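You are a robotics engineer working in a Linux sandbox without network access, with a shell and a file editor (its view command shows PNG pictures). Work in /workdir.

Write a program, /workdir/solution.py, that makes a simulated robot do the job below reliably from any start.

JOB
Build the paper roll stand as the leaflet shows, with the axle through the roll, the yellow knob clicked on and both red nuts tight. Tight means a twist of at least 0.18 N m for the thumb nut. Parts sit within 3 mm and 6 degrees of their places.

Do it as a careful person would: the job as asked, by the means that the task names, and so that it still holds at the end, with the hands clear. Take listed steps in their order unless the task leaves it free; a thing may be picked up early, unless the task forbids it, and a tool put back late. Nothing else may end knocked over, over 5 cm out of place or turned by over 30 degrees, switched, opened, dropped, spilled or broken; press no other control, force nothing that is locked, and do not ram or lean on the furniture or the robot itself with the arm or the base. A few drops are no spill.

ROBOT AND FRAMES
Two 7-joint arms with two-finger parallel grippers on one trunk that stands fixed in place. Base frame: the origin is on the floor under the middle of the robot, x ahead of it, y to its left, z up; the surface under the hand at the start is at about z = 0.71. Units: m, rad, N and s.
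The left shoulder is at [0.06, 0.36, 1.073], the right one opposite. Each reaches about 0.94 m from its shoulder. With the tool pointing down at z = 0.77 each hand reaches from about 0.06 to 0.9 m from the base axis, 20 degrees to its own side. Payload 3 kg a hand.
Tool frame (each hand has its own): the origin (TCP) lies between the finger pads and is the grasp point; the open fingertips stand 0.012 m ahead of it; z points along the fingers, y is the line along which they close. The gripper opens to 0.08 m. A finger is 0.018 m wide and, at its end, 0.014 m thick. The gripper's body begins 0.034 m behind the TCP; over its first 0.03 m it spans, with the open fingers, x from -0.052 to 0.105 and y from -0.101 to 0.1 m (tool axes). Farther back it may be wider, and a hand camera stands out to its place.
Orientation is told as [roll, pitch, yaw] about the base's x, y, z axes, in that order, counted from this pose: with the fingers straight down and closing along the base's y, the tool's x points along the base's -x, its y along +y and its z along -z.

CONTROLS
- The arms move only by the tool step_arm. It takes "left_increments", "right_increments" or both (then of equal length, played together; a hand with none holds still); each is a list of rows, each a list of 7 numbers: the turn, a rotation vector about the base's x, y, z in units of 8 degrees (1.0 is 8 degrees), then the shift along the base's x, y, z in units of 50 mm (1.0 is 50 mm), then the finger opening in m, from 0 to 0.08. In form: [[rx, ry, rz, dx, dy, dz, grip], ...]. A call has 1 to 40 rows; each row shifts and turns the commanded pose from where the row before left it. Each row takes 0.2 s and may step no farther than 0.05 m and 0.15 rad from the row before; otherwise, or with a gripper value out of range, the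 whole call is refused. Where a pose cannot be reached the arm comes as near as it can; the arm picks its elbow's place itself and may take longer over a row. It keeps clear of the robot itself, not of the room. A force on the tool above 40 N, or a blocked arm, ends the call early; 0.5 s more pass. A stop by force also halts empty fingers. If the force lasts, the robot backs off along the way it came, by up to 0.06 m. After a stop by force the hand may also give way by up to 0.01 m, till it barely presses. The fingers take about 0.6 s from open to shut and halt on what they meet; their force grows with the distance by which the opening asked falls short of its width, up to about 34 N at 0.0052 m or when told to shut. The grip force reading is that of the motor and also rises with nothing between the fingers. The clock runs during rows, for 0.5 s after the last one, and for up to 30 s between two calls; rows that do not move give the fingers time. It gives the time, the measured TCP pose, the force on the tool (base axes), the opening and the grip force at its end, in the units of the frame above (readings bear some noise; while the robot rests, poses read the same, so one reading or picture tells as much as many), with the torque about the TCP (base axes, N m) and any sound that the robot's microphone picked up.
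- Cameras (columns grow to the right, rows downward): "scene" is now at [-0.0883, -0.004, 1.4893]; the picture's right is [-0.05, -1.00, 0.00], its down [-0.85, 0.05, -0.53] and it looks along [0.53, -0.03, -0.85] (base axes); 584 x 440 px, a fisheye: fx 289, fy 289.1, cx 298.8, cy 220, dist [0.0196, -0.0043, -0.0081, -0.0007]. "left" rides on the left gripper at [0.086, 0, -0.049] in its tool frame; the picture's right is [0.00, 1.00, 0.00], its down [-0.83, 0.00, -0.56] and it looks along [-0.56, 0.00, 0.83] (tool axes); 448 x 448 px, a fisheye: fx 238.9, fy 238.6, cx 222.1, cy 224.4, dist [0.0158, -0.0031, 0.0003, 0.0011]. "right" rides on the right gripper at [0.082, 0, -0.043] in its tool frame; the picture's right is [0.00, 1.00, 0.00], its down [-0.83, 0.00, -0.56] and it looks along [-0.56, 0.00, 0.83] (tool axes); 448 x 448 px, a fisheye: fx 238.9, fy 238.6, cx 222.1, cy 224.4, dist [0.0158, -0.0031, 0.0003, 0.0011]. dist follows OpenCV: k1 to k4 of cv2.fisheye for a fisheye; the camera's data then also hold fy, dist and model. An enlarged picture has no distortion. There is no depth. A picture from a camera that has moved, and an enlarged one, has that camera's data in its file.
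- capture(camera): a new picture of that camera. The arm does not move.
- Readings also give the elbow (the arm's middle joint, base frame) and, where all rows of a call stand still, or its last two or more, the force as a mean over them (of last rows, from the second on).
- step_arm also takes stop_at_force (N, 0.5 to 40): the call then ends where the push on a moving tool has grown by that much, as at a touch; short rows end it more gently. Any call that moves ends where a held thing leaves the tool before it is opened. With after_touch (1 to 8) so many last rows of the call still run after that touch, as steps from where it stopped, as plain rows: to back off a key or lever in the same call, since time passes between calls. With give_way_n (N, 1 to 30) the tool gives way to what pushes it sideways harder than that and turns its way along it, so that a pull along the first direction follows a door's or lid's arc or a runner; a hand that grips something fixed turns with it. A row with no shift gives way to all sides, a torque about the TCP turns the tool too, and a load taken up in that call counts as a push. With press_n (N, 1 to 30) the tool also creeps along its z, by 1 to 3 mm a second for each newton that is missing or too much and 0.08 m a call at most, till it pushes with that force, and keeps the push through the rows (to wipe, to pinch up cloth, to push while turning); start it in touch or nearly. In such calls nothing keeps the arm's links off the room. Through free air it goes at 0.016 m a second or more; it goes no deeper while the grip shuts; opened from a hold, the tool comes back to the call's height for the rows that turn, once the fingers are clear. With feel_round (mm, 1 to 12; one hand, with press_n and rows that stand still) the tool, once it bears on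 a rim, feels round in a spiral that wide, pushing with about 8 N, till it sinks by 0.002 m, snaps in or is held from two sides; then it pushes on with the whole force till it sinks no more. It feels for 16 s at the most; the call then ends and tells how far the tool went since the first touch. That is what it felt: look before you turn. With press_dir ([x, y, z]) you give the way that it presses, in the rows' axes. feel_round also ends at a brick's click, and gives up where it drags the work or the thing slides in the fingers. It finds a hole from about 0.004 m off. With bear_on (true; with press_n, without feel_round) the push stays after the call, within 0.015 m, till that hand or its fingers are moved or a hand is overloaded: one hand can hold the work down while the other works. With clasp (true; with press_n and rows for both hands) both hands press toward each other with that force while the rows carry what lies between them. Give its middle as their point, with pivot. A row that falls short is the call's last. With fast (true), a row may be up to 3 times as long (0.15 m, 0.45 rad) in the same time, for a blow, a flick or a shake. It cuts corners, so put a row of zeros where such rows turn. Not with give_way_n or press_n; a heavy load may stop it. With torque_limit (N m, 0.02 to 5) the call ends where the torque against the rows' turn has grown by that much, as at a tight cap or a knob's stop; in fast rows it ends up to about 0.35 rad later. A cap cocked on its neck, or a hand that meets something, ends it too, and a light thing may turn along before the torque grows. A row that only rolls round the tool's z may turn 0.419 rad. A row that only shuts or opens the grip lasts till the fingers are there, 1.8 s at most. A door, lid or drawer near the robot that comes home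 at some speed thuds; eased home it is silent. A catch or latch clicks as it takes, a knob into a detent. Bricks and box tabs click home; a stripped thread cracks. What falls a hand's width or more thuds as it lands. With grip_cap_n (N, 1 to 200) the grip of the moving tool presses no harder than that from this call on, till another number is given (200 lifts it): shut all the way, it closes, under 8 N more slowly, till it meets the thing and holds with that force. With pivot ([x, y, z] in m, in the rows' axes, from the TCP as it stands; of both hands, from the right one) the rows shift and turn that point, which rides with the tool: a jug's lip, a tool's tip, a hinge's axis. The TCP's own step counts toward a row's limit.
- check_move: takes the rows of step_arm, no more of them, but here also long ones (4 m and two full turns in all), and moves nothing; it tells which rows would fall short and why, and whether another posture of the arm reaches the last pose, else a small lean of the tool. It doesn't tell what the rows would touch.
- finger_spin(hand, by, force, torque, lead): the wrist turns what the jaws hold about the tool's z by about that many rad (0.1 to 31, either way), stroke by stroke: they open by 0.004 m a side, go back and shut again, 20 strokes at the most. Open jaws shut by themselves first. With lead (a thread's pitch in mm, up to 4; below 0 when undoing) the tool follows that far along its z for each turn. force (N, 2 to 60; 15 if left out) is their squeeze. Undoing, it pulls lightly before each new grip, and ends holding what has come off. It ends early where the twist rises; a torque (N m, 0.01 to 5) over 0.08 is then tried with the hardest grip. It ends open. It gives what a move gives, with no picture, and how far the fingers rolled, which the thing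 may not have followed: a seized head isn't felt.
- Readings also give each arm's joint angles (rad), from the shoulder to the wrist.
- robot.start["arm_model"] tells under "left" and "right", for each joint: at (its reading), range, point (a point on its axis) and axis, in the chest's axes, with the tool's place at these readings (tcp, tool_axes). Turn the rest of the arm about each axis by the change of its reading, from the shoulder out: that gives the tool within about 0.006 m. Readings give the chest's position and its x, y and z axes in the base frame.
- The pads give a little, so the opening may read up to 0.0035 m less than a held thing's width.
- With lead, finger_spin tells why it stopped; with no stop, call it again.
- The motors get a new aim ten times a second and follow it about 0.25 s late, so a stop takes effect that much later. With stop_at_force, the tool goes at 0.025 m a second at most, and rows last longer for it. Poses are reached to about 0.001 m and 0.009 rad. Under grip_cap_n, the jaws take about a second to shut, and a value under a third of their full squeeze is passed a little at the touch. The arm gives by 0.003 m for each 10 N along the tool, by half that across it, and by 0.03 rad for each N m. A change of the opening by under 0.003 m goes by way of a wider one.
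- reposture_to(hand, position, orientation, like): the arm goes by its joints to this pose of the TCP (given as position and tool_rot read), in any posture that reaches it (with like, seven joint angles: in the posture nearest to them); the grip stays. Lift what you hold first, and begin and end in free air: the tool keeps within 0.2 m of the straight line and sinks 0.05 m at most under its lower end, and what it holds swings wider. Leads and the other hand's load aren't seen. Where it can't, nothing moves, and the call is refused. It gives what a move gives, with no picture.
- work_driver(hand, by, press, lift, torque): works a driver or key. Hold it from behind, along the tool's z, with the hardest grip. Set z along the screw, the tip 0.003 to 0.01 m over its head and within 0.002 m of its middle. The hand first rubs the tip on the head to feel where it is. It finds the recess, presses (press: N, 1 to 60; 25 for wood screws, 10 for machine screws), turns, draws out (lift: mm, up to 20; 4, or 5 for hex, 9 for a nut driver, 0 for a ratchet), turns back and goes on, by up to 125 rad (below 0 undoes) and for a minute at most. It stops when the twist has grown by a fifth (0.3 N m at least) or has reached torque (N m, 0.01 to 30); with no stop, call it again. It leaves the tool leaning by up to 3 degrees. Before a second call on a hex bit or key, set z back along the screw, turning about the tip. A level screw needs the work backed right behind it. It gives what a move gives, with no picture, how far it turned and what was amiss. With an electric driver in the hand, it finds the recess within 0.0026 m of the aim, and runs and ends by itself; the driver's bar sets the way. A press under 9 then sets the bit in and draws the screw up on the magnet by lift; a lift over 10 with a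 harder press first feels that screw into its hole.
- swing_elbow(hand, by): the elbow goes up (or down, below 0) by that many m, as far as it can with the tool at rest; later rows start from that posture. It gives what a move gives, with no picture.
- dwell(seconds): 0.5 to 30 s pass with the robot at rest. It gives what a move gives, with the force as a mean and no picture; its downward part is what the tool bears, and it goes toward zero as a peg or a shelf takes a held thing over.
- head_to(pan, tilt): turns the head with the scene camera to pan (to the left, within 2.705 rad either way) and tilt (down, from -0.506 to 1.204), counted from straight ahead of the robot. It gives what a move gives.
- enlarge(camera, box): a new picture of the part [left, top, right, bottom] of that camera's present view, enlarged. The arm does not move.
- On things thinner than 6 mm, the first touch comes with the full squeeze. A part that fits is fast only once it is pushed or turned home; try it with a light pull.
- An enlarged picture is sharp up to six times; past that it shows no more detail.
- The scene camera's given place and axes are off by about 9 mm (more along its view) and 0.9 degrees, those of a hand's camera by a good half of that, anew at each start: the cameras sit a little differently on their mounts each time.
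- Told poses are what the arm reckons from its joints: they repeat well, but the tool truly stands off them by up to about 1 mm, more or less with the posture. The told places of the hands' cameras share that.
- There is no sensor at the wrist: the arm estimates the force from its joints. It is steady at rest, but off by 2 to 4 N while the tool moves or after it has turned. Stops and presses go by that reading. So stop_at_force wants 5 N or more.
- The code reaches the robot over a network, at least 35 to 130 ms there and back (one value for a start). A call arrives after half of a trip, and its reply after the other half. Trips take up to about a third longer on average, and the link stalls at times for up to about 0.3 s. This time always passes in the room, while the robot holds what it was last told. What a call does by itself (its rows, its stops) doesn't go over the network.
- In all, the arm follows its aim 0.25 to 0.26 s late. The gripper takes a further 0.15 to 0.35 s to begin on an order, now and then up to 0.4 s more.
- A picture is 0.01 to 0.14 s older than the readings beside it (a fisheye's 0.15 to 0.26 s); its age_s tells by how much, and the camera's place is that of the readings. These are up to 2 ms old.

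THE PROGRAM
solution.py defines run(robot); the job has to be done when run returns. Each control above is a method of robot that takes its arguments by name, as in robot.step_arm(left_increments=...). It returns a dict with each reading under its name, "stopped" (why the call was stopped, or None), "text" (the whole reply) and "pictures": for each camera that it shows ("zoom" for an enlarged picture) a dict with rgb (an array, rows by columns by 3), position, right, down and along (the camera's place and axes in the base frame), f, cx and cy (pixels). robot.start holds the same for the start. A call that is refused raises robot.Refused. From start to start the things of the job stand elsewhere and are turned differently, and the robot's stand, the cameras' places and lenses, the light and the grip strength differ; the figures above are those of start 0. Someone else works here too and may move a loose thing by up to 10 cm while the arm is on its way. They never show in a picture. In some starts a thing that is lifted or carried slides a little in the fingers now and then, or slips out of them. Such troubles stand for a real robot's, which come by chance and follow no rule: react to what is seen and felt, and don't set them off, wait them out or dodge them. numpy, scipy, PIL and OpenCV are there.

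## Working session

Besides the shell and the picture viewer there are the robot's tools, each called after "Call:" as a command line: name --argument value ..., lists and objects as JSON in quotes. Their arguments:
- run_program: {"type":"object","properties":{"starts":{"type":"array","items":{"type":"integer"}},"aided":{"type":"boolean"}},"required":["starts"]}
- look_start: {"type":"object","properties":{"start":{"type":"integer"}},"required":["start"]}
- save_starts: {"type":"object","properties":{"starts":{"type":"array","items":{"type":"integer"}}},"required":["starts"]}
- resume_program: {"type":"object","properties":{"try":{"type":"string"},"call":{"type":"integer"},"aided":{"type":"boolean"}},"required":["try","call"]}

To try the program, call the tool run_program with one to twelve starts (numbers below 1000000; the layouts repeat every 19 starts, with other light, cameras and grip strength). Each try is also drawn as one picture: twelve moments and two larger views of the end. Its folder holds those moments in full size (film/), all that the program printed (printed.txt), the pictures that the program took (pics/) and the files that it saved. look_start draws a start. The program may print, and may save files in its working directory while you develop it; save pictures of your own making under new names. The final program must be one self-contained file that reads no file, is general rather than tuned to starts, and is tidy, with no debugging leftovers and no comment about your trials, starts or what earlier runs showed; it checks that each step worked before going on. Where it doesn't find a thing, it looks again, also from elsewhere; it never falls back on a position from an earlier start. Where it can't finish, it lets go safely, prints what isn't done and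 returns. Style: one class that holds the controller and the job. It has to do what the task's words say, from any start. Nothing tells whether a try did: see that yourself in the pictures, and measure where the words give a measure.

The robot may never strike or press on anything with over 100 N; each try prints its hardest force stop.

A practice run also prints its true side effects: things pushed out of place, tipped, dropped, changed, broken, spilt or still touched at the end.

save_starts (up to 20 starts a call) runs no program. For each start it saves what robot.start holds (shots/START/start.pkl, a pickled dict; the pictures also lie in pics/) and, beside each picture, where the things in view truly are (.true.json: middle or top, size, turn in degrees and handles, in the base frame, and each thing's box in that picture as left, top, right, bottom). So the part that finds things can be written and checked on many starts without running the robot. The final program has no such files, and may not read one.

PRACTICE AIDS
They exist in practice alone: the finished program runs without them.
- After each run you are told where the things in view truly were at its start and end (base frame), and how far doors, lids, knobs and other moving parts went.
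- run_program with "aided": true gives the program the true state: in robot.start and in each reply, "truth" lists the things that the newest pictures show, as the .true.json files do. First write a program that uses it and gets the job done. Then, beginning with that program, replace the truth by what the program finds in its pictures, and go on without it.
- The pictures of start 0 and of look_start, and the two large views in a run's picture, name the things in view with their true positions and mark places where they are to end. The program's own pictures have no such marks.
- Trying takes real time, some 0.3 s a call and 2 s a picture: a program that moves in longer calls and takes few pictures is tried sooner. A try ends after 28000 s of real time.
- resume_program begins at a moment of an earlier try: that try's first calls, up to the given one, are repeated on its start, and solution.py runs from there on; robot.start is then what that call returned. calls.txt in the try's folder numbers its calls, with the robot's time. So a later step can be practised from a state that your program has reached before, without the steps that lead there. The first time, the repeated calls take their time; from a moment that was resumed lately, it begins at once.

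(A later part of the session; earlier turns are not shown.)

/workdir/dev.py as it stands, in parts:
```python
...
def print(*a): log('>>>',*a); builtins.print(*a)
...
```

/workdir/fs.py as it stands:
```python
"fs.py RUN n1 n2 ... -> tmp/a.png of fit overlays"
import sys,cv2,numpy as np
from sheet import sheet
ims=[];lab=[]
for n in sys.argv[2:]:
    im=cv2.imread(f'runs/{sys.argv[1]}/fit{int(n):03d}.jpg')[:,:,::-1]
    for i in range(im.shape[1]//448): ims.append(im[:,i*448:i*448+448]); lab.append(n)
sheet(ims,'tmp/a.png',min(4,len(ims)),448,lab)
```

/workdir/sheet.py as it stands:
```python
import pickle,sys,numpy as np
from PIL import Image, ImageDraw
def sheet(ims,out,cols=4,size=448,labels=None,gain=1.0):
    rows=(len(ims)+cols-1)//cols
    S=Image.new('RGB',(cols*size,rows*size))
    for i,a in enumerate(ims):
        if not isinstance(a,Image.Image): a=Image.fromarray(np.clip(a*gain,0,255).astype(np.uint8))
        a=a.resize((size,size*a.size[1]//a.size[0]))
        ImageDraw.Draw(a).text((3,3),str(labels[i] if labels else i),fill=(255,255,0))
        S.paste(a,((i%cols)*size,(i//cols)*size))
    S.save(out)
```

```bash
cd /workdir && ls runs | grep 028; for s in 3 9 13 18; do echo "=== $s"; grep -E "reposture|>>>|!!|^== (begin|T)" runs/028_start$s/log.txt | cut -c1-330 | head -40; done
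```

```text
028_start11
028_start12
028_start13
028_start14
028_start15
028_start16
028_start17
028_start18
028_start3
028_start5
028_start8
028_start9
=== 3
== begin survey ()
 #38 t=70 reposture_to {'hand': 'right'} r [ 356.8 -563.  1060.1] F[0.9 1.5 0.1] T[-0.16  0.2   0.04] o80.0[ 0.02 -0.48 -0.57  2.47 -0.22  1.35  0.22] 
== begin mount_fork ('fork1',)
== begin turn_board ()
== begin mount_fork ('fork2',)
== begin mount_roll ()
== begin mount_knob ()
 #241 t=424 reposture_to {'hand': 'right'} r [ 357.2 -563.2 1060.5] F[-0.8  1.7 -1.7] T[ 0.05 -0.28  0.11] o39.3[ 0.02 -0.48 -0.57  2.47 -0.22  1.35  0.22] 
!! ['mount_knob:1367', 'fetch:1053', 'take:1026', 'measure:1681', 'measure:970']
>>> Trouble: the knob is not where it was.
== T1 call 247 t=436
 #255 t=456 reposture_to {'hand': 'right'} r [ 357.1 -563.2 1059.8] F[ 0.4  1.4 -1.2] T[-0.04 -0.06  0.04] o80.0[ 0.03 -0.48 -0.57  2.47 -0.22  1.36  0.21] 
 #263 t=474 reposture_to {'hand': 'right'} r [ 356.9 -563.3 1060.3] F[-0.6  2.3 -1.9] T[-0.17 -0.31  0.09] o80.0[ 0.02 -0.48 -0.57  2.47 -0.22  1.36  0.21] 
>>> Trouble: the right hand has no way to get there.
== T2 call 281 t=478
 #289 t=495 reposture_to {'hand': 'right'} r [ 357.  -562.8 1060.2] F[-0.9  1.7 -2. ] T[-0.04 -0.28 -0.01] o80.0[ 0.02 -0.48 -0.57  2.47 -0.23  1.36  0.22] 
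>>> Trouble: the right hand has no way to get there.
== T3 call 310 t=504
>>> Trouble: the right hand has no way to get there.
== T4 call 338 t=526
 #366 t=562 reposture_to {'hand': 'right'} r [ 356.8 -563.6 1059.6] F[-0.8  2.4 -0.8] T[-0.07 -0.19  0.03] o80.0[ 0.01 -0.48 -0.56  2.47 -0.22  1.35  0.21] 
>>> Trouble: the right hand did not arrive (it fell short).
== T5 call 367 t=566
 #375 t=581 reposture_to {'hand': 'right'} r [ 357.2 -563.2 1059.7] F[-0.5  1.6 -0.9] T[ 0.04 -0.14  0.09] o80.0[ 0.02 -0.48 -0.57  2.47 -0.22  1.35  0.21] 
 #401 t=608 reposture_to {'hand': 'right'} r [ 357.  -563.2 1060.1] F[-1.   1.3 -1.2] T[-0.01 -0.25 -0.05] o80.0[ 0.02 -0.48 -0.56  2.47 -0.22  1.35  0.22] 
 #421 t=632 reposture_to {'hand': 'right'} r [ 357.  -563.1 1059.7] F[-0.3  1.5 -2.1] T[ 0.05 -0.16  0.15] o38.5[ 0.02 -0.48 -0.57  2.47 -0.22  1.35  0.22] 
!! ['mount_knob:1372', 'go:525', 'park:539', 'g:1626', 'call:67', '_answer:53']
>>> Trouble: it found no way there; nothing moved.
== T6 call 435 t=664
>>> Trouble: it found no way there; nothing moved.
== begin clear_hands ()
>>> Not done: the knob, centring the roll, the ledge, the bar, the right nut, the left nut.
=== 9
== begin survey ()
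 #34 t=60 reposture_to {'hand': 'right'} r [ 357.3 -562.9 1060.3] F[-1.6 -2.3 -0.4] T[-0.02 -0.28 -0.17] o80.0[ 0.04 -0.49 -0.58  2.47 -0.23  1.35  0.23] 
== begin mount_fork ('fork1',)
== begin turn_board ()
 #93 t=187 reposture_to {'hand': 'left'} l [ 357.1  563.2 1059.6] F[ 1.8 -3.3  1.2] T[ 0.32  0.73 -0.2 ] o69.3[-0.6  -0.4  -0.    2.48 -0.    1.33  0.  ] 
!! ['turn_board:1251', 'put_aside:1238', 'fetch:1053', 'take:1024', 'measure:1681', 'measure:970']
>>> Trouble: the nut2 is not where it was.
== T1 call 98 t=194
== begin mount_fork ('fork2',)
== begin mount_roll ()
== begin mount_knob ()
 #244 t=447 reposture_to {'hand': 'left'} l [ 356.9  563.2 1060.3] F[0.4 1.  1.1] T[-0.11  0.86 -0.08] o71.3[-0.59 -0.4  -0.01  2.48 -0.    1.33  0.  ] 
!! ['mount_knob:1372', 'go:523', 'move:467']
>>> Trouble: the right hand did not arrive (it fell short).
== T2 call 258 t=474
>>> Trouble: it found no way there; nothing moved.
== T3 call 266 t=480
>>> Trouble: it found no way there; nothing moved.
== T4 call 274 t=486
>>> Trouble: it found no way there; nothing moved.
== T5 call 282 t=492
>>> Trouble: it found no way there; nothing moved.
== T6 call 290 t=499
>>> Trouble: it found no way there; nothing moved.
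== T7 call 298 t=505
>>> Trouble: it found no way there; nothing moved.
== begin clear_hands ()
!! ['clear_hands:1585', 'put_down:1102', 'go:523', 'move:467']
>>> Trouble: the right hand did not arrive (stopped in row 9 (right hand): the force on the tool passed its limit at 41 N (the readings are from after the stop); the commanded pose is now the measured one).
== T8 call 315 t=516
>>> Trouble: it found no way there; nothing moved.
== T9 call 323 t=524
>>> Trouble: it found no way there; nothing moved.
== T10 call 329 t=531
>>> Trouble: it found no way there; nothing moved.
== T11 call 333 t=535
>>> Trouble: it found no way there; nothing moved.
== T12 call 337 t=539
>>> Trouble: it found no way there; nothing moved.
== T13 call 341 t=543
=== 13
== begin survey ()
== begin mount_fork ('fork1',)
== begin turn_board ()
 #83 t=162 reposture_to {'hand': 'left'} l [ 356.9  563.  1059.7] F[-1.4 -0.6 -2.3] T[0.15 0.51 0.36] o69.4[-0.6  -0.4   0.    2.48  0.    1.33 -0.  ] 
 #102 t=190 reposture_to {'hand': 'right'} r [ 356.9 -563.5 1060.4] F[-0.1 -0.3  0.3] T[ 0.18  0.1  -0.09] o41.6[ 0.02 -0.48 -0.56  2.47 -0.22  1.35  0.21] 
== begin mount_fork ('fork2',)
 #134 t=253 reposture_to {'hand': 'right'} r [ 356.8 -563.2 1060.3] F[ 0.4  0.8 -1.5] T[-0.11 -0.09  0.15] o53.1[ 0.02 -0.48 -0.57  2.47 -0.22  1.35  0.21] 
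== begin mount_roll ()
 #168 t=314 reposture_to {'hand': 'left'} l [ 356.9  563.5 1060.1] F[-3.1 -1.9 -3.9] T[ 0.21  0.58 -0.15] o39.4[-0.59 -0.4  -0.01  2.48 -0.    1.33  0.  ] 
== begin mount_knob ()
!! ['mount_knob:1367', 'fetch:1053', 'take:1023', 'go:523', 'move:467']
>>> Trouble: the right hand did not arrive (it fell short).
== T1 call 237 t=418
 #245 t=433 reposture_to {'hand': 'right'} r [ 356.9 -563.1 1059.8] F[-0.9  0.7 -0.2] T[-0.22 -0.1  -0.01] o79.4[ 0.02 -0.48 -0.57  2.47 -0.22  1.35  0.22] 
!! ['mount_knob:1367', 'fetch:1053', 'take:1023', 'go:523', 'move:467']
>>> Trouble: the right hand did not arrive (it fell short).
== T2 call 249 t=440
 #257 t=455 reposture_to {'hand': 'right'} r [ 357.9 -563.  1059.8] F[ 0.5  0.4 -0.7] T[-0.06  0.05  0.08] o79.4[ 0.02 -0.48 -0.57  2.47 -0.22  1.36  0.21] 
!! ['mount_knob:1367', 'fetch:1053', 'take:1023', 'go:523', 'move:467']
>>> Trouble: the right hand did not arrive (it fell short).
== T3 call 261 t=462
 #269 t=476 reposture_to {'hand': 'right'} r [ 356.9 -563.5 1060. ] F[ 1.4  0.2 -0.8] T[-0.01  0.1   0.29] o79.4[ 0.02 -0.48 -0.57  2.47 -0.22  1.36  0.21] 
!! ['mount_knob:1367', 'fetch:1053', 'take:1023', 'go:523', 'move:467']
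>>> Trouble: the right hand did not arrive (it fell short).
== T4 call 273 t=483
 #281 t=498 reposture_to {'hand': 'right'} r [ 356.7 -563.5 1060. ] F[1.1 0.2 0. ] T[-0.11  0.1   0.07] o79.4[ 0.02 -0.48 -0.57  2.47 -0.22  1.36  0.21] 
!! ['mount_knob:1367', 'fetch:1053', 'take:1023', 'go:523', 'move:467']
>>> Trouble: the right hand did not arrive (it fell short).
== T5 call 285 t=505
 #293 t=520 reposture_to {'hand': 'right'} r [ 357.4 -563.7 1059.7] F[ 0.1  0.2 -0.3] T[-0.09  0.04 -0.04] o79.4[ 0.02 -0.48 -0.57  2.47 -0.22  1.35  0.21] 
!! ['mount_knob:1367', 'fetch:1053', 'take:1023', 'go:523', 'move:467']
>>> Trouble: the right hand did not arrive (it fell short).
== T6 call 297 t=527
 #305 t=542 reposture_to {'hand': 'right'} r [ 357.2 -563.4 1059.8] F[ 0.4  0.2 -0.3] T[-0.03 -0.09 -0.08] o79.4[ 0.02 -0.48 -0.57  2.47 -0.22  1.36  0.21] 
!! ['mount_knob:1367', 'fetch:1053', 'take:1023', 'go:523', 'move:467']
>>> Trouble: the right hand did not arrive (it fell short).
== begin clear_hands ()
 #312 t=556 reposture_to {'hand': 'right'} r [ 356.9 -563.1 1059.8] F[ 0.  -0.5  0.2] T[-0.05  0.09  0.05] o39.4[ 0.02 -0.48 -0.56  2.47 -0.22  1.35  0.22] 
>>> Not done: the knob, centring the roll, the ledge, the bar, the right nut, the left nut.
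=== 18
== begin survey ()
== begin mount_fork ('fork1',)
== begin turn_board ()
== begin mount_fork ('fork2',)
 #109 t=215 reposture_to {'hand': 'left'} l [ 357.   563.2 1060. ] F[ 2.5  0.5 -0.5] T[ 0.26  0.31 -0.15] o69.7[-0.59 -0.4  -0.01  2.48 -0.    1.33  0.01] 
!! ['mount_fork:1180', 'fetch:1053', 'take:1026', 'measure:1681', 'measure:970']
>>> Trouble: the fork2 is not where it was.
== T1 call 115 t=222
== begin mount_roll ()
!! ['mount_roll:1355', 'measure:1681', 'measure:970']
>>> Trouble: the axle is not where it was.
== T2 call 232 t=406
 #239 t=421 reposture_to {'hand': 'left'} l [ 357.1  563.1 1059.9] F[ 0.4  0.1 -1.9] T[ 0.21 -0.05 -0.21] o79.9[-0.59 -0.4  -0.01  2.48 -0.    1.33  0.  ] 
!! ['mount_roll:1337', 'thread_roll:1326', 'fetch:1053', 'take:1024', 'measure:1681', 'measure:970']
>>> Trouble: the axle is not where it was.
== T3 call 290 t=517
== begin mount_knob ()
 #384 t=686 reposture_to {'hand': 'right'} r [ 356.9 -563.6 1060.4] F[ 0.6 -2.6  1.2] T[ 0.16  0.04 -0.3 ] o39.1[ 0.02 -0.48 -0.57  2.47 -0.22  1.36  0.21] 
 #396 t=712 reposture_to {'hand': 'right'} r [ 356.8 -563.4 1060.2] F[ 0.   0.7 -5.9] T[0.09 0.27 0.02] o27.2[ 0.02 -0.48 -0.56  2.47 -0.22  1.36  0.21] 
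!! ['mount_knob:1377', 'measure:1681', 'measure:970']
>>> Trouble: the knob is not where it was.
== T4 call 406 t=736
>>> Trouble: the left hand did not arrive (it fell short).
== T5 call 409 t=742
>>> Trouble: the left hand did not arrive (it fell short).
== T6 call 412 t=746
>>> Trouble: the left hand did not arrive (it fell short).
== T7 call 415 t=751
>>> Trouble: the left hand did not arrive (it fell short).
== T8 call 418 t=755
>>> Trouble: the left hand did not arrive (it fell short).
== T9 call 421 t=760
>>> Trouble: the left hand did not arrive (it fell short).
== begin clear_hands ()
 #435 t=793 reposture_to {'hand': 'right'} r [ 357.1 -563.1 1059.8] F[-0.7 -1.3  0.7] T[ 0.01  0.04 -0.04] o43.1[ 0.03 -0.48 -0.57  2.47 -0.22  1.36  0.22] 
>>> Not done: the knob, centring the roll, the ledge, the bar, the right nut, the left nut.
```

```bash
cd /workdir && python3 -c "
exec(open('kin.py').read())
for h in ('left','right'):
    m=AM[h]; print(h); print(np.array(m['range']).T); print(np.array(m['axis'])); print(np.array(m['point'])); print(m['at'])
"
```

```text
left
[[-2.86 -1.73 -2.86  0.1  -2.86 -0.58 -3.65]
 [ 2.86  1.73  2.86  3.04  2.86  3.12  2.08]]
[[ 0.    0.   -1.  ]
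 [ 0.16  0.99  0.  ]
 [-0.07  0.01 -1.  ]
 [ 0.25  0.97 -0.01]
 [-0.85  0.22  0.49]
 [ 0.25  0.97  0.  ]
 [ 0.    0.    1.  ]]
[[0.06 0.36 0.  ]
 [0.06 0.36 0.  ]
 [0.08 0.36 0.32]
 [0.16 0.34 0.31]
 [0.53 0.24 0.2 ]
 [0.53 0.24 0.2 ]
 [0.61 0.22 0.09]]
[0.16109, 0.06964, 0.08779, 2.00905, -0.00698, 1.06325, 0.2522]
right
[[-2.86 -1.73 -2.86  0.1  -2.86 -0.58 -3.65]
 [ 2.86  1.73  2.86  3.04  2.86  3.12  2.08]]
[[ 0.    0.    1.  ]
 [-0.3   0.95  0.  ]
 [-0.04 -0.01  1.  ]
 [-0.42  0.91 -0.01]
 [ 0.62  0.28 -0.73]
 [-0.42  0.91 -0.  ]
 [ 0.    0.   -1.  ]]
[[ 0.06 -0.36  0.  ]
 [ 0.06 -0.36  0.  ]
 [ 0.05 -0.36  0.32]
 [ 0.12 -0.33  0.32]
 [ 0.41 -0.2   0.09]
 [ 0.41 -0.2   0.09]
 [ 0.49 -0.16 -0.01]]
[0.30404, -0.0459, 0.13212, 2.44172, 0.00838, 0.74386, 0.4311]
```

```bash
cd /workdir && awk '/begin mount_knob/,0' runs/028_start3/log.txt | cut -c1-300 | head -70
```

```text
== begin mount_knob ()
 #223 check: right hand would fall short: row 7, 8, 9, 10, 11, 12, 13, 14, 15, 16 (row 7: joint 2, 4 at its end (1 is at the shoulder); short by 0.008 m and 0.017 rad; another posture of the arm reaches the last pose)
 #224 check: right hand would fall short: row 7, 8, 9, 10, 11, 12, 13, 14, 15, 16 (row 7: joint 2, 4 at its end (1 is at the shoulder); short by 0.009 m and 0.017 rad; another posture of the arm reaches the last pose)
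 #225 check: right hand would fall short: row 7, 8, 9, 10, 11, 12, 13, 14, 15, 16 (row 7: joint 2, 4 at its end (1 is at the shoulder); short by 0.005 m and 0.017 rad; another posture of the arm reaches the last pose)
 #226 check: right hand would fall short: row 7, 8, 9, 10, 11, 12, 13, 14, 15, 16 (row 7: joint 2, 4 at its end (1 is at the shoulder); short by 0.006 m and 0.017 rad; another posture of the arm reaches the last pose)
 #227 check: right hand would fall short: row 8, 9, 10, 11, 12, 13, 14, 15, 16, 17 (row 8: joint 2, 4 at its end (1 is at the shoulder); short by 0.013 m and 0.035 rad; another posture of the arm reaches the last pose)
 #228 check: right hand would fall short: row 8, 9, 10, 11, 12, 13, 14, 15, 16 (row 8: joint 2, 4 at its end (1 is at the shoulder); short by 0.039 m and 0.052 rad; another posture of the arm reaches the last pose)
 #229 check: right hand would fall short: row 10, 11, 12, 13, 14, 15, 16, 17, 18, 19 (row 10: joint 2, 4 at its end (1 is at the shoulder); short by 0.032 m and 0.105 rad; another posture of the arm reaches the last pose)
 #230 check: right hand would fall short: row 8, 9, 10, 11, 12, 13, 14, 15, 16 (row 8: joint 2, 4 at its end (1 is at the shoulder); short by 0.025 m and 0.035 rad; another posture of the arm reaches the last pose)
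 #231 check: right hand would fall short: row 11, 12, 13, 14, 15, 16, 17, 18, 19, 20, 21 (row 11: joint 2, 4 at its end (1 is at the shoulder); short by 0.013 m and 0.052 rad; another posture of the arm reaches the last pose)
 #232 check: right hand would fall short: row 12, 13, 14, 15, 16, 17, 18, 19, 20, 21, 22 (row 12: joint 2, 4 at its end (1 is at the shoulder); short by 0.008 m and 0.035 rad; another posture of the arm reaches the last pose)
 #233 check: right hand would fall short: row 14, 15, 16, 17, 18, 19, 20, 21, 22, 23, 24 (row 14: joint 2, 4 at its end (1 is at the shoulder); short by 0.006 m and 0.035 rad; another posture of the arm reaches the last pose)
 #234 check: right hand would fall short: row 16, 17, 18, 19, 20, 21, 22, 23, 24 (row 16: joint 2, 4 at its end (1 is at the shoulder); short by 0.01 m and 0.052 rad; another posture of the arm reaches the last pose)
 #235 check: right hand would fall short: row 19, 20, 21, 22, 23, 24, 25, 26 (row 19: the arm would meet the robot's body; short by 0.013 m and 0.087 rad; another posture of the arm reaches the last pose)
 #241 t=424 reposture_to {'hand': 'right'} r [ 357.2 -563.2 1060.5] F[-0.8  1.7 -1.7] T[ 0.05 -0.28  0.11] o39.3[ 0.02 -0.48 -0.57  2.47 -0.22  1.35  0.22] 
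 meas 81-81 #244 knob 0.80 [0.3 1.1 0.9] [ 0.   0.1 -0. ]
 meas 82-84 #247 knob 0.15/0.16/0.16 [0. 0. 0.] [0. 0. 0.]
!! ['mount_knob:1367', 'fetch:1053', 'take:1026', 'measure:1681', 'measure:970']
>>> Trouble: the knob is not where it was.
== T1 call 247 t=436
recover {'left': None, 'right': None} {'knob'}
 #248 t=439 dwell {'seconds': 2} 
 #255 t=456 reposture_to {'hand': 'right'} r [ 357.1 -563.2 1059.8] F[ 0.4  1.4 -1.2] T[-0.04 -0.06  0.04] o80.0[ 0.03 -0.48 -0.57  2.47 -0.22  1.36  0.21] 
 spot knob view 59 [ 277.2 -239.4  700.5] [-7.4  8.1 -0.5] 0.85*1.0 0.76*1.0 0.75*0.8 0.75*0.7 0.74*1.0 0.73*0.7 0.73*0.7 0.73*0.7
 #263 t=474 reposture_to {'hand': 'right'} r [ 356.9 -563.3 1060.3] F[-0.6  2.3 -1.9] T[-0.17 -0.31  0.09] o80.0[ 0.02 -0.48 -0.57  2.47 -0.22  1.36  0.21] 
 #266 check: right hand would fall short: row 8, 9, 10, 11, 12, 13, 14, 15 (row 8: joint 2, 4 at its end (1 is at the shoulder); short by 0.005 m and 0.105 rad; another posture of the arm reaches the last pose)
 #267 check: right hand would fall short: row 6, 7, 8, 9, 10, 11, 12 (row 6: joint 4 at its end (1 is at the shoulder); short by 0.005 m and 0.105 rad; another posture of the arm reaches the last pose)
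 #268 check: right hand would fall short: row 11, 12 (row 11: joint 2, 4 at its end (1 is at the shoulder); short by 0.004 m and 0.105 rad; another posture of the arm reaches the last pose)
 #269 check: right hand would fall short: row 12, 13, 14, 15, 16, 17, 18 (row 12: the arm would meet the robot's body; short by 0.003 m and 0.105 rad; another posture of the arm reaches the last pose)
 #270 check: right hand would fall short: row 10, 11, 12, 13, 14 (row 10: joint 2, 4 at its end (1 is at the shoulder); short by 0.003 m and 0.105 rad; another posture of the arm reaches the last pose)
 #271 check: right hand would fall short: row 8, 9, 10, 11 (row 8: joint 4 at its end (1 is at the shoulder); short by 0.004 m and 0.105 rad; another posture of the arm reaches the last pose)
 #272 check: right hand would fall short: row 11 (row 11: joint 4 at its end (1 is at the shoulder); short by 0.002 m and 0.052 rad; another posture of the arm reaches the last pose)
 #273 check: right hand would fall short: row 13, 15, 17 (row 13: joint 4 at its end (1 is at the shoulder); short by 0.003 m and 0.052 rad; another posture of the arm reaches the last pose)
 #274 check: right hand would fall short: row 7, 8, 9, 10, 11, 12, 13, 14 (row 7: joint 2, 4 at its end (1 is at the shoulder); short by 0.005 m and 0.087 rad; another posture of the arm reaches the last pose)
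 #275 check: right hand would fall short: row 5, 6, 7, 8, 9, 10, 11 (row 5: joint 4 at its end (1 is at the shoulder); short by 0.006 m and 0.07 rad; another posture of the arm reaches the last pose)
 #276 check: right hand would fall short: row 11 (row 11: joint 2, 4 at its end (1 is at the shoulder); short by 0.007 m and 0.105 rad; another posture of the arm reaches the last pose)
 #277 check: right hand would fall short: row 11, 12, 13, 14, 15, 16, 17 (row 11: the arm would meet the robot's body; short by 0.005 m and 0.122 rad; another posture of the arm reaches the last pose)
 #278 check: right hand would fall short: row 12, 13, 14 (row 12: joint 2, 4 at its end (1 is at the shoulder); short by 0.003 m and 0.052 rad; another posture of the arm reaches the last pose)
 #279 check: right hand would fall short: row 10 (row 10: joint 2, 4 at its end (1 is at the shoulder); short by 0.004 m and 0.087 rad; another posture of the arm reaches the last pose)
 #280 check: right hand would fall short: row 10 (row 10: joint 4 at its end (1 is at the shoulder); short by 0.003 m and 0.052 rad; another posture of the arm reaches the last pose)
 #281 check: right hand would fall short: row 15, 16, 17, 18 (row 15: joint 2, 4 at its end (1 is at the shoulder); short by 0.002 m and 0.052 rad; another posture of the arm reaches the last pose)
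>>> Trouble: the right hand has no way to get there.
== T2 call 281 t=478
recover {'left': None, 'right': None} {'knob'}
 #282 t=484 dwell {'seconds': 2} 
 #289 t=495 reposture_to {'hand': 'right'} r [ 357.  -562.8 1060.2] F[-0.9  1.7 -2. ] T[-0.04 -0.28 -0.01] o80.0[ 0.02 -0.48 -0.57  2.47 -0.23  1.36  0.22] 
 spot knob view 61 [ 277.  -236.6  700.7] [0.9 9.3 0.1] 0.85*1.0 0.80*0.8 0.78*1.0 0.77*0.7 0.75*0.7 0.75*0.7 0.73*0.7 0.72*0.9
 #295 check: right hand would fall short: row 8, 9, 10, 11, 12, 13, 14, 15 (row 8: joint 2, 4 at its end (1 is at the shoulder); short by 0.005 m and 0.105 rad; another posture of the arm reaches the last pose)
 #296 check: right hand would fall short: row 6, 7, 8, 9, 10, 11, 12 (row 6: joint 4 at its end (1 is at the shoulder); short by 0.005 m and 0.105 rad; another posture of the arm reaches the last pose)
 #297 check: right hand would fall short: row 10, 11, 12 (row 10: joint 2, 4 at its end (1 is at the shoulder); short by 0.002 m and 0.07 rad; another posture of the arm reaches the last pose)
 #298 check: right hand would fall short: row 12, 13, 14, 15, 16, 17, 18 (row 12: the arm would meet the robot's body; short by 0.003 m and 0.087 rad; another posture of the arm reaches the last pose)
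 #299 check: right hand would fall short: row 10, 11, 12, 13, 14 (row 10: joint 4 at its end (1 is at the shoulder); short by 0.003 m and 0.052 rad; another posture of the arm reaches the last pose)
 #300 check: right hand would fall short: row 8, 9, 10, 11 (row 8: joint 2, 4 at its end (1 is at the shoulder); short by 0.004 m and 0.105 rad; another posture of the arm reaches the last pose)
 #301 check: right hand would fall short: row 10, 11 (row 10: joint 4 at its end (1 is at the shoulder); short by 0.002 m and 0.052 rad; another posture of the arm reaches the last pose)
 #302 check: right hand would fall short: row 13, 15, 17 (row 13: joint 2, 4 at its end (1 is at the shoulder); short by 0.002 m and 0.052 rad; another posture of the arm reaches the last pose)
 #303 check: right hand would fall short: row 7, 8, 9, 10, 11, 12, 13, 14 (row 7: joint 2, 4 at its end (1 is at the shoulder); short by 0.005 m and 0.052 rad; another posture of the arm reaches the last pose)
 #304 check: right hand would fall short: row 5, 6, 7, 8, 9, 10, 11 (row 5: joint 4 at its end (1 is at the shoulder); short by 0.006 m and 0.07 rad; another posture of the arm reaches the last pose)
 #305 check: right hand would fall short: row 11 (row 11: joint 2, 4 at its end (1 is at the shoulder); short by 0.007 m and 0.105 rad; another posture of the arm reaches the last pose)
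 #306 check: right hand would fall short: row 11, 12, 13, 14, 15, 16, 17 (row 11: the arm would meet the robot's body; short by 0.004 m and 0.105 rad; another posture of the arm reaches the last pose)
 #307 check: right hand would fall short: row 12, 13, 14 (row 12: joint 2, 4 at its end (1 is at the shoulder); short by 0.002 m and 0.07 rad; another posture of the arm reaches the last pose)
 #308 check: right hand would fall short: row 10 (row 10: joint 2, 4 at its end (1 is at the shoulder); short by 0.004 m and 0.087 rad; another posture of the arm reaches the last pose)
 #309 check: right hand would fall short: row 10 (row 10: joint 4 at its end (1 is at the shoulder); short by 0.004 m and 0.052 rad; another posture of the arm reaches the last pose)
 #310 check: right hand would fall short: row 15, 16, 17, 18 (row 15: joint 2, 4 at its end (1 is at the shoulder); short by 0.002 m and 0.052 rad; another posture of the arm reaches the last pose)
>>> Trouble: the right hand has no way to get there.
== T3 call 310 t=504
recover {'left': None, 'right': None} {'knob'}
 #311 t=510 dwell {'seconds': 2} 
 spot knob view 63 [ 277.1 -236.5  700.5] [0.9 9.2 0.1] 0.85*1.0 0.78*1.0 0.78*0.8 0.75*0.8 0.75*0.7 0.74*0.7 0.74*0.7 0.73*0.8
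 #323 check: right hand would fall short: row 8, 9, 10, 11, 12, 13, 14, 15 (row 8: joint 2, 4 at its end (1 is at the shoulder); short by 0.005 m and 0.105 rad; another posture of the arm reaches the last pose)
 #324 check: right hand would fall short: row 6, 7, 8, 9, 10, 11, 12 (row 6: joint 4 at its end (1 is at the shoulder); short by 0.005 m and 0.087 rad; another posture of the arm reaches the last pose)
```

```bash
cd /workdir && awk '/begin mount_knob/,0' runs/028_start13/log.txt | cut -c1-420 | head -8; echo; awk '/begin mount_knob/,0' runs/028_start9/log.txt | cut -c1-420 | head -24;  echo; awk '/begin mount_knob/,0' runs/028_start18/log.txt | cut -c1-420 | head -32
```

```text
== begin mount_knob ()
 #235 check: right hand would fall short: row 10, 11, 12, 13, 14, 15, 16 (row 10: the arm would meet the robot's body; short by 0.038 m and 0.07 rad; another posture of the arm reaches the last pose)
 #237 t=418 step_arm {} r [ 326.3 -317.7  930.3] F[-0.6  0.6  0.1] T[-0.15 -0.09  0.05] o39.0 right hand out of reach, approached as far as the arm can: row 9 (row 9: the arm would meet the robot's body; short by 0.027 m and 0.035 rad)
!! ['mount_knob:1367', 'fetch:1053', 'take:1023', 'go:523', 'move:467']
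>>> Trouble: the right hand did not arrive (it fell short).
== T1 call 237 t=418
recover {'left': None, 'right': None} set()
 #238 t=421 dwell {'seconds': 2} 

== begin mount_knob ()
 #244 t=447 reposture_to {'hand': 'left'} l [ 356.9  563.2 1060.3] F[0.4 1.  1.1] T[-0.11  0.86 -0.08] o71.3[-0.59 -0.4  -0.01  2.48 -0.    1.33  0.  ] 
 meas 81-81 #252 knob 0.82 [2.4 2.9 0.3] [-0.  0.  0.]
 meas 82-82 #254 knob 0.82 [-0.  -0.2  0.3] [ 0. -0.  0.]
 #256 t=469 step_arm {'stop_at_force': 9} r [ 450.8 -221.7  727.1] F[1.4 1.8 1. ] T[-0.17  0.16  0.25] o39.1 
 #258 t=474 step_arm {} r [ 475.  -211.8  787.1] F[-2.   0.4 -0.7] T[-0.12 -0.29  0.06] o27.3 right hand out of reach, approached as far as the arm can: row 10 (row 10: joint 1, 3, 6, 7 at its end (1 is at the shoulder); short by 0.005 m and 0.052 rad)
!! ['mount_knob:1372', 'go:523', 'move:467']
>>> Trouble: the right hand did not arrive (it fell short).
== T2 call 258 t=474
recover {'left': None, 'right': 'knob'} set()
 #259 t=476 dwell {'seconds': 2} 
 #261 check: right hand would fall short: row 2, 3, 4, 5, 6, 7, 8, 9, 10, 11, 12, 13 (row 2: joint 1, 6, 7 at its end (1 is at the shoulder); short by 0.029 m and 0.035 rad; another posture of the arm reaches the last pose)
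 #262 t=479 step_arm {} r [ 474.1 -212.1  796.5] F[-0.1  1.4 -2.8] T[-0.18 -0.18  0.08] o27.3 right hand out of reach, approached as far as the arm can: row 1 (row 1: joint 1, 3, 6, 7 at its end (1 is at the shoulder); short by 0.021 m and 0.0 rad)
 #264 check: right hand would fall short: row 2, 3, 4, 5, 6, 7, 8, 9, 10, 11, 12 (row 2: joint 1, 6, 7 at its end (1 is at the shoulder); short by 0.029 m and 0.035 rad; another posture of the arm reaches the last pose)
 #265 t=480 step_arm {} r [ 472.4 -212.   805.4] F[ 0.3  0.  -2.8] T[ 0.04 -0.08  0.13] o27.3 right hand out of reach, approached as far as the arm can: row 1 (row 1: joint 1, 3, 6, 7 at its end (1 is at the shoulder); short by 0.021 m and 0.017 rad)
>>> Trouble: it found no way there; nothing moved.
== T3 call 266 t=480
recover {'left': None, 'right': 'knob'} set()
 #267 t=483 dwell {'seconds': 2} 
 #269 check: right hand would fall short: row 2, 3, 4, 5, 6, 7, 8, 9, 10, 11, 12, 13 (row 2: joint 1, 6, 7 at its end (1 is at the shoulder); short by 0.031 m and 0.035 rad; another posture of the arm reaches the last pose)
 #270 t=485 step_arm {} r [ 471.4 -212.3  813.3] F[-0.7  0.5 -1.5] T[-0.17  0.06  0.02] o27.3 right hand out of reach, approached as far as the arm can: row 1 (row 1: joint 1, 3, 6, 7 at its end (1 is at the shoulder); short by 0.021 m and 0.017 rad)
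 #272 check: right hand would fall short: row 2, 3, 4, 5, 6, 7, 8, 9, 10, 11, 12 (row 2: joint 1, 6, 7 at its end (1 is at the shoulder); short by 0.03 m and 0.052 rad; another posture of the arm reaches the last pose)
 #273 t=486 step_arm {} r [ 470.  -212.3  821.6] F[-0.2  1.6 -2.5] T[-0.31  0.04 -0.01] o27.3 right hand out of reach, approached as far as the arm can: row 1 (row 1: joint 1, 3, 6, 7 at its end (1 is at the shoulder); short by 0.022 m and 0.017 rad)
>>> Trouble: it found no way there; nothing moved.

== begin mount_knob ()
 #384 t=686 reposture_to {'hand': 'right'} r [ 356.9 -563.6 1060.4] F[ 0.6 -2.6  1.2] T[ 0.16  0.04 -0.3 ] o39.1[ 0.02 -0.48 -0.57  2.47 -0.22  1.36  0.21] 
 meas 121-123 #386 knob 0.59/0.68/0.71 [ 0.4 -1.3  4.9] [-0.8 -0.7  0. ]
 meas 124-126 #388 knob 0.66/0.79/0.82 [-0.4  1.9  1.6] [0.4 0.2 0. ]
 #390 t=696 step_arm {'stop_at_force': 9} r [ 319.8 -379.2  737.9] F[-1.7  0.1 -0.1] T[ 0.04 -0.16 -0.1 ] o39.1 
 #396 t=712 reposture_to {'hand': 'right'} r [ 356.8 -563.4 1060.2] F[ 0.   0.7 -5.9] T[0.09 0.27 0.02] o27.2[ 0.02 -0.48 -0.56  2.47 -0.22  1.36  0.21] 
 meas 127-129 #406 knob 0.39/0.40/0.40 [ 0. -0.  0.] [-0.  0.  0.] | board 0.11/0.13/0.12 [ 0.   0.  -0.2] [ 0.  -0.1 -0. ]
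!! ['mount_knob:1377', 'measure:1681', 'measure:970']
>>> Trouble: the knob is not where it was.
== T4 call 406 t=736
recover {'left': None, 'right': 'knob'} {'board', 'knob'}
 #407 t=739 dwell {'seconds': 2} 
 #409 t=742 step_arm {} l [ 353.2 -205.9  933.4] F[ 1.8  0.9 -2.7] T[ 0.31 -0.16 -0.17] o70.8 left hand out of reach, approached as far as the arm can: row 1 (row 1: the arm would meet the other arm; short by 0.005 m and 0.0 rad)
>>> Trouble: the left hand did not arrive (it fell short).
== T5 call 409 t=742
recover {'left': None, 'right': 'knob'} {'board', 'knob'}
 #410 t=744 dwell {'seconds': 2} 
 #412 t=746 step_arm {} l [ 353.7 -205.9  933.5] F[ 0.8  0.8 -1.8] T[ 0.29 -0.1   0.02] o70.8 left hand out of reach, approached as far as the arm can: row 1 (row 1: the arm would meet the other arm; short by 0.025 m and 0.0 rad)
>>> Trouble: the left hand did not arrive (it fell short).
== T6 call 412 t=746
recover {'left': None, 'right': 'knob'} {'board', 'knob'}
 #413 t=749 dwell {'seconds': 2} 
 #415 t=751 step_arm {} l [ 353.7 -205.9  933.5] F[ 1.1  0.7 -1.5] T[ 0.25 -0.13 -0.1 ] o70.8 left hand out of reach, approached as far as the arm can: row 1 (row 1: the arm would meet the other arm; short by 0.025 m and 0.0 rad)
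>>> Trouble: the left hand did not arrive (it fell short).
== T7 call 415 t=751
recover {'left': None, 'right': 'knob'} {'board', 'knob'}
 #416 t=753 dwell {'seconds': 2} 
 #418 t=755 step_arm {} l [ 353.7 -205.9  933.5] F[ 2.1  0.6 -1.2] T[ 0.29 -0.08 -0.11] o70.8 left hand out of reach, approached as far as the arm can: row 1 (row 1: the arm would meet the other arm; short by 0.025 m and 0.0 rad)
>>> Trouble: the left hand did not arrive (it fell short).
== T8 call 418 t=755
recover {'left': None, 'right': 'knob'} {'board', 'knob'}
 #419 t=758 dwell {'seconds': 2} 
```

```bash
cd /workdir && ls runs/028_start18 | grep -v fit | head -40; head -c 1500 runs/028_start18/calls.txt; echo; grep -n "^40[0-9]\|^39[0-9]" runs/028_start18/calls.txt | cut -c1-200; python3 fs.py 028_start18 121 124 127
```

```text
calls.txt
film
film.png
log.pkl
log.txt
mark_1.pkl
mark_2.pkl
mark_3.pkl
mark_4.pkl
mark_5.pkl
mark_7.pkl
mark_T1.pkl
mark_T2.pkl
mark_T3.pkl
mark_T4.pkl
mark_T5.pkl
mark_T6.pkl
mark_T7.pkl
mark_T8.pkl
mark_T9.pkl
pics
printed.txt
solution.py
1 0.1 s check_move
2 3.5 s step_arm
3 3.7 s check_move
4 6.9 s step_arm
5 9.5 s step_arm
6 9.6 s capture
7 13.3 s check_move
8 15.9 s step_arm
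9 16.2 s check_move
10 20.9 s step_arm
11 21.0 s enlarge
12 21.2 s check_move
13 25.5 s step_arm
14 25.6 s enlarge
15 26.1 s check_move
16 31.0 s step_arm
17 31.1 s capture
18 31.3 s check_move
19 36.1 s step_arm
20 36.3 s check_move
21 40.6 s step_arm
22 40.7 s enlarge
23 40.9 s check_move
24 45.2 s step_arm
25 45.3 s enlarge
26 45.5 s check_move
27 50.4 s step_arm
28 50.5 s capture
29 50.7 s check_move
30 55.1 s step_arm
31 58.2 s step_arm
32 58.3 s capture
33 63.5 s check_move
34 66.1 s step_arm
35 68.8 s step_arm
36 70.0 s step_arm
37 70.1 s capture
38 83.1 s check_move
39 85.7 s step_arm
40 87.3 s step_arm
41 87.5 s check_move
42 90.6 s step_arm
43 90.7 s enlarge
44 92.3 s step_arm
45 92.5 s enlarge
46 93.3 s step_arm
47 95.5 s step_arm
48 97.1 s step_arm
49 103.0 s step_arm
50 104.2 s step_arm
51 106.1 s step_arm
52 112.0 s step_arm
53 113.3 s step_arm
54 113.4 s enlarge
55 115.1 s step_arm
56 115.2 s enlarge
57 118.1 s step_arm
58 119.9 s step_arm
59 121.5 s step_arm
60 123.1 s step_arm
61 123.2 s check_move
62 129.1 s step_arm
63 129.2 s check_move
64 132.3 s step_arm
65 132.4 s enlarge
66 134.0 s step_arm
67 134.1 s enlarge
68 135.8 s step_arm
69 135.9 s enlarge
70 137.5 s step_arm
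71 137.6 s enlarge
72 141.0 s step_arm
73 142.8 s step_arm
74 144.8 s step_arm
75 146.0 s step_arm
76 146.1 s enlarge
77 148.3 s step_arm
78 148.4 
390:390 696.1 s step_arm
391:391 697.7 s step_arm
392:392 701.8 s step_arm
393:393 703.0 s step_arm
394:394 703.2 s check_move
395:395 707.8 s step_arm
396:396 711.7 s reposture_to
397:397 716.4 s step_arm
398:398 718.0 s step_arm
399:399 719.2 s step_arm
400:400 719.6 s check_move
401:401 725.1 s step_arm
402:402 725.3 s check_move
403:403 730.7 s step_arm
404:404 736.2 s step_arm
405:405 736.3 s capture
406:406 736.4 s enlarge
407:407 739.4 s dwell
408:408 740.5 s step_arm
409:409 741.5 s step_arm
```

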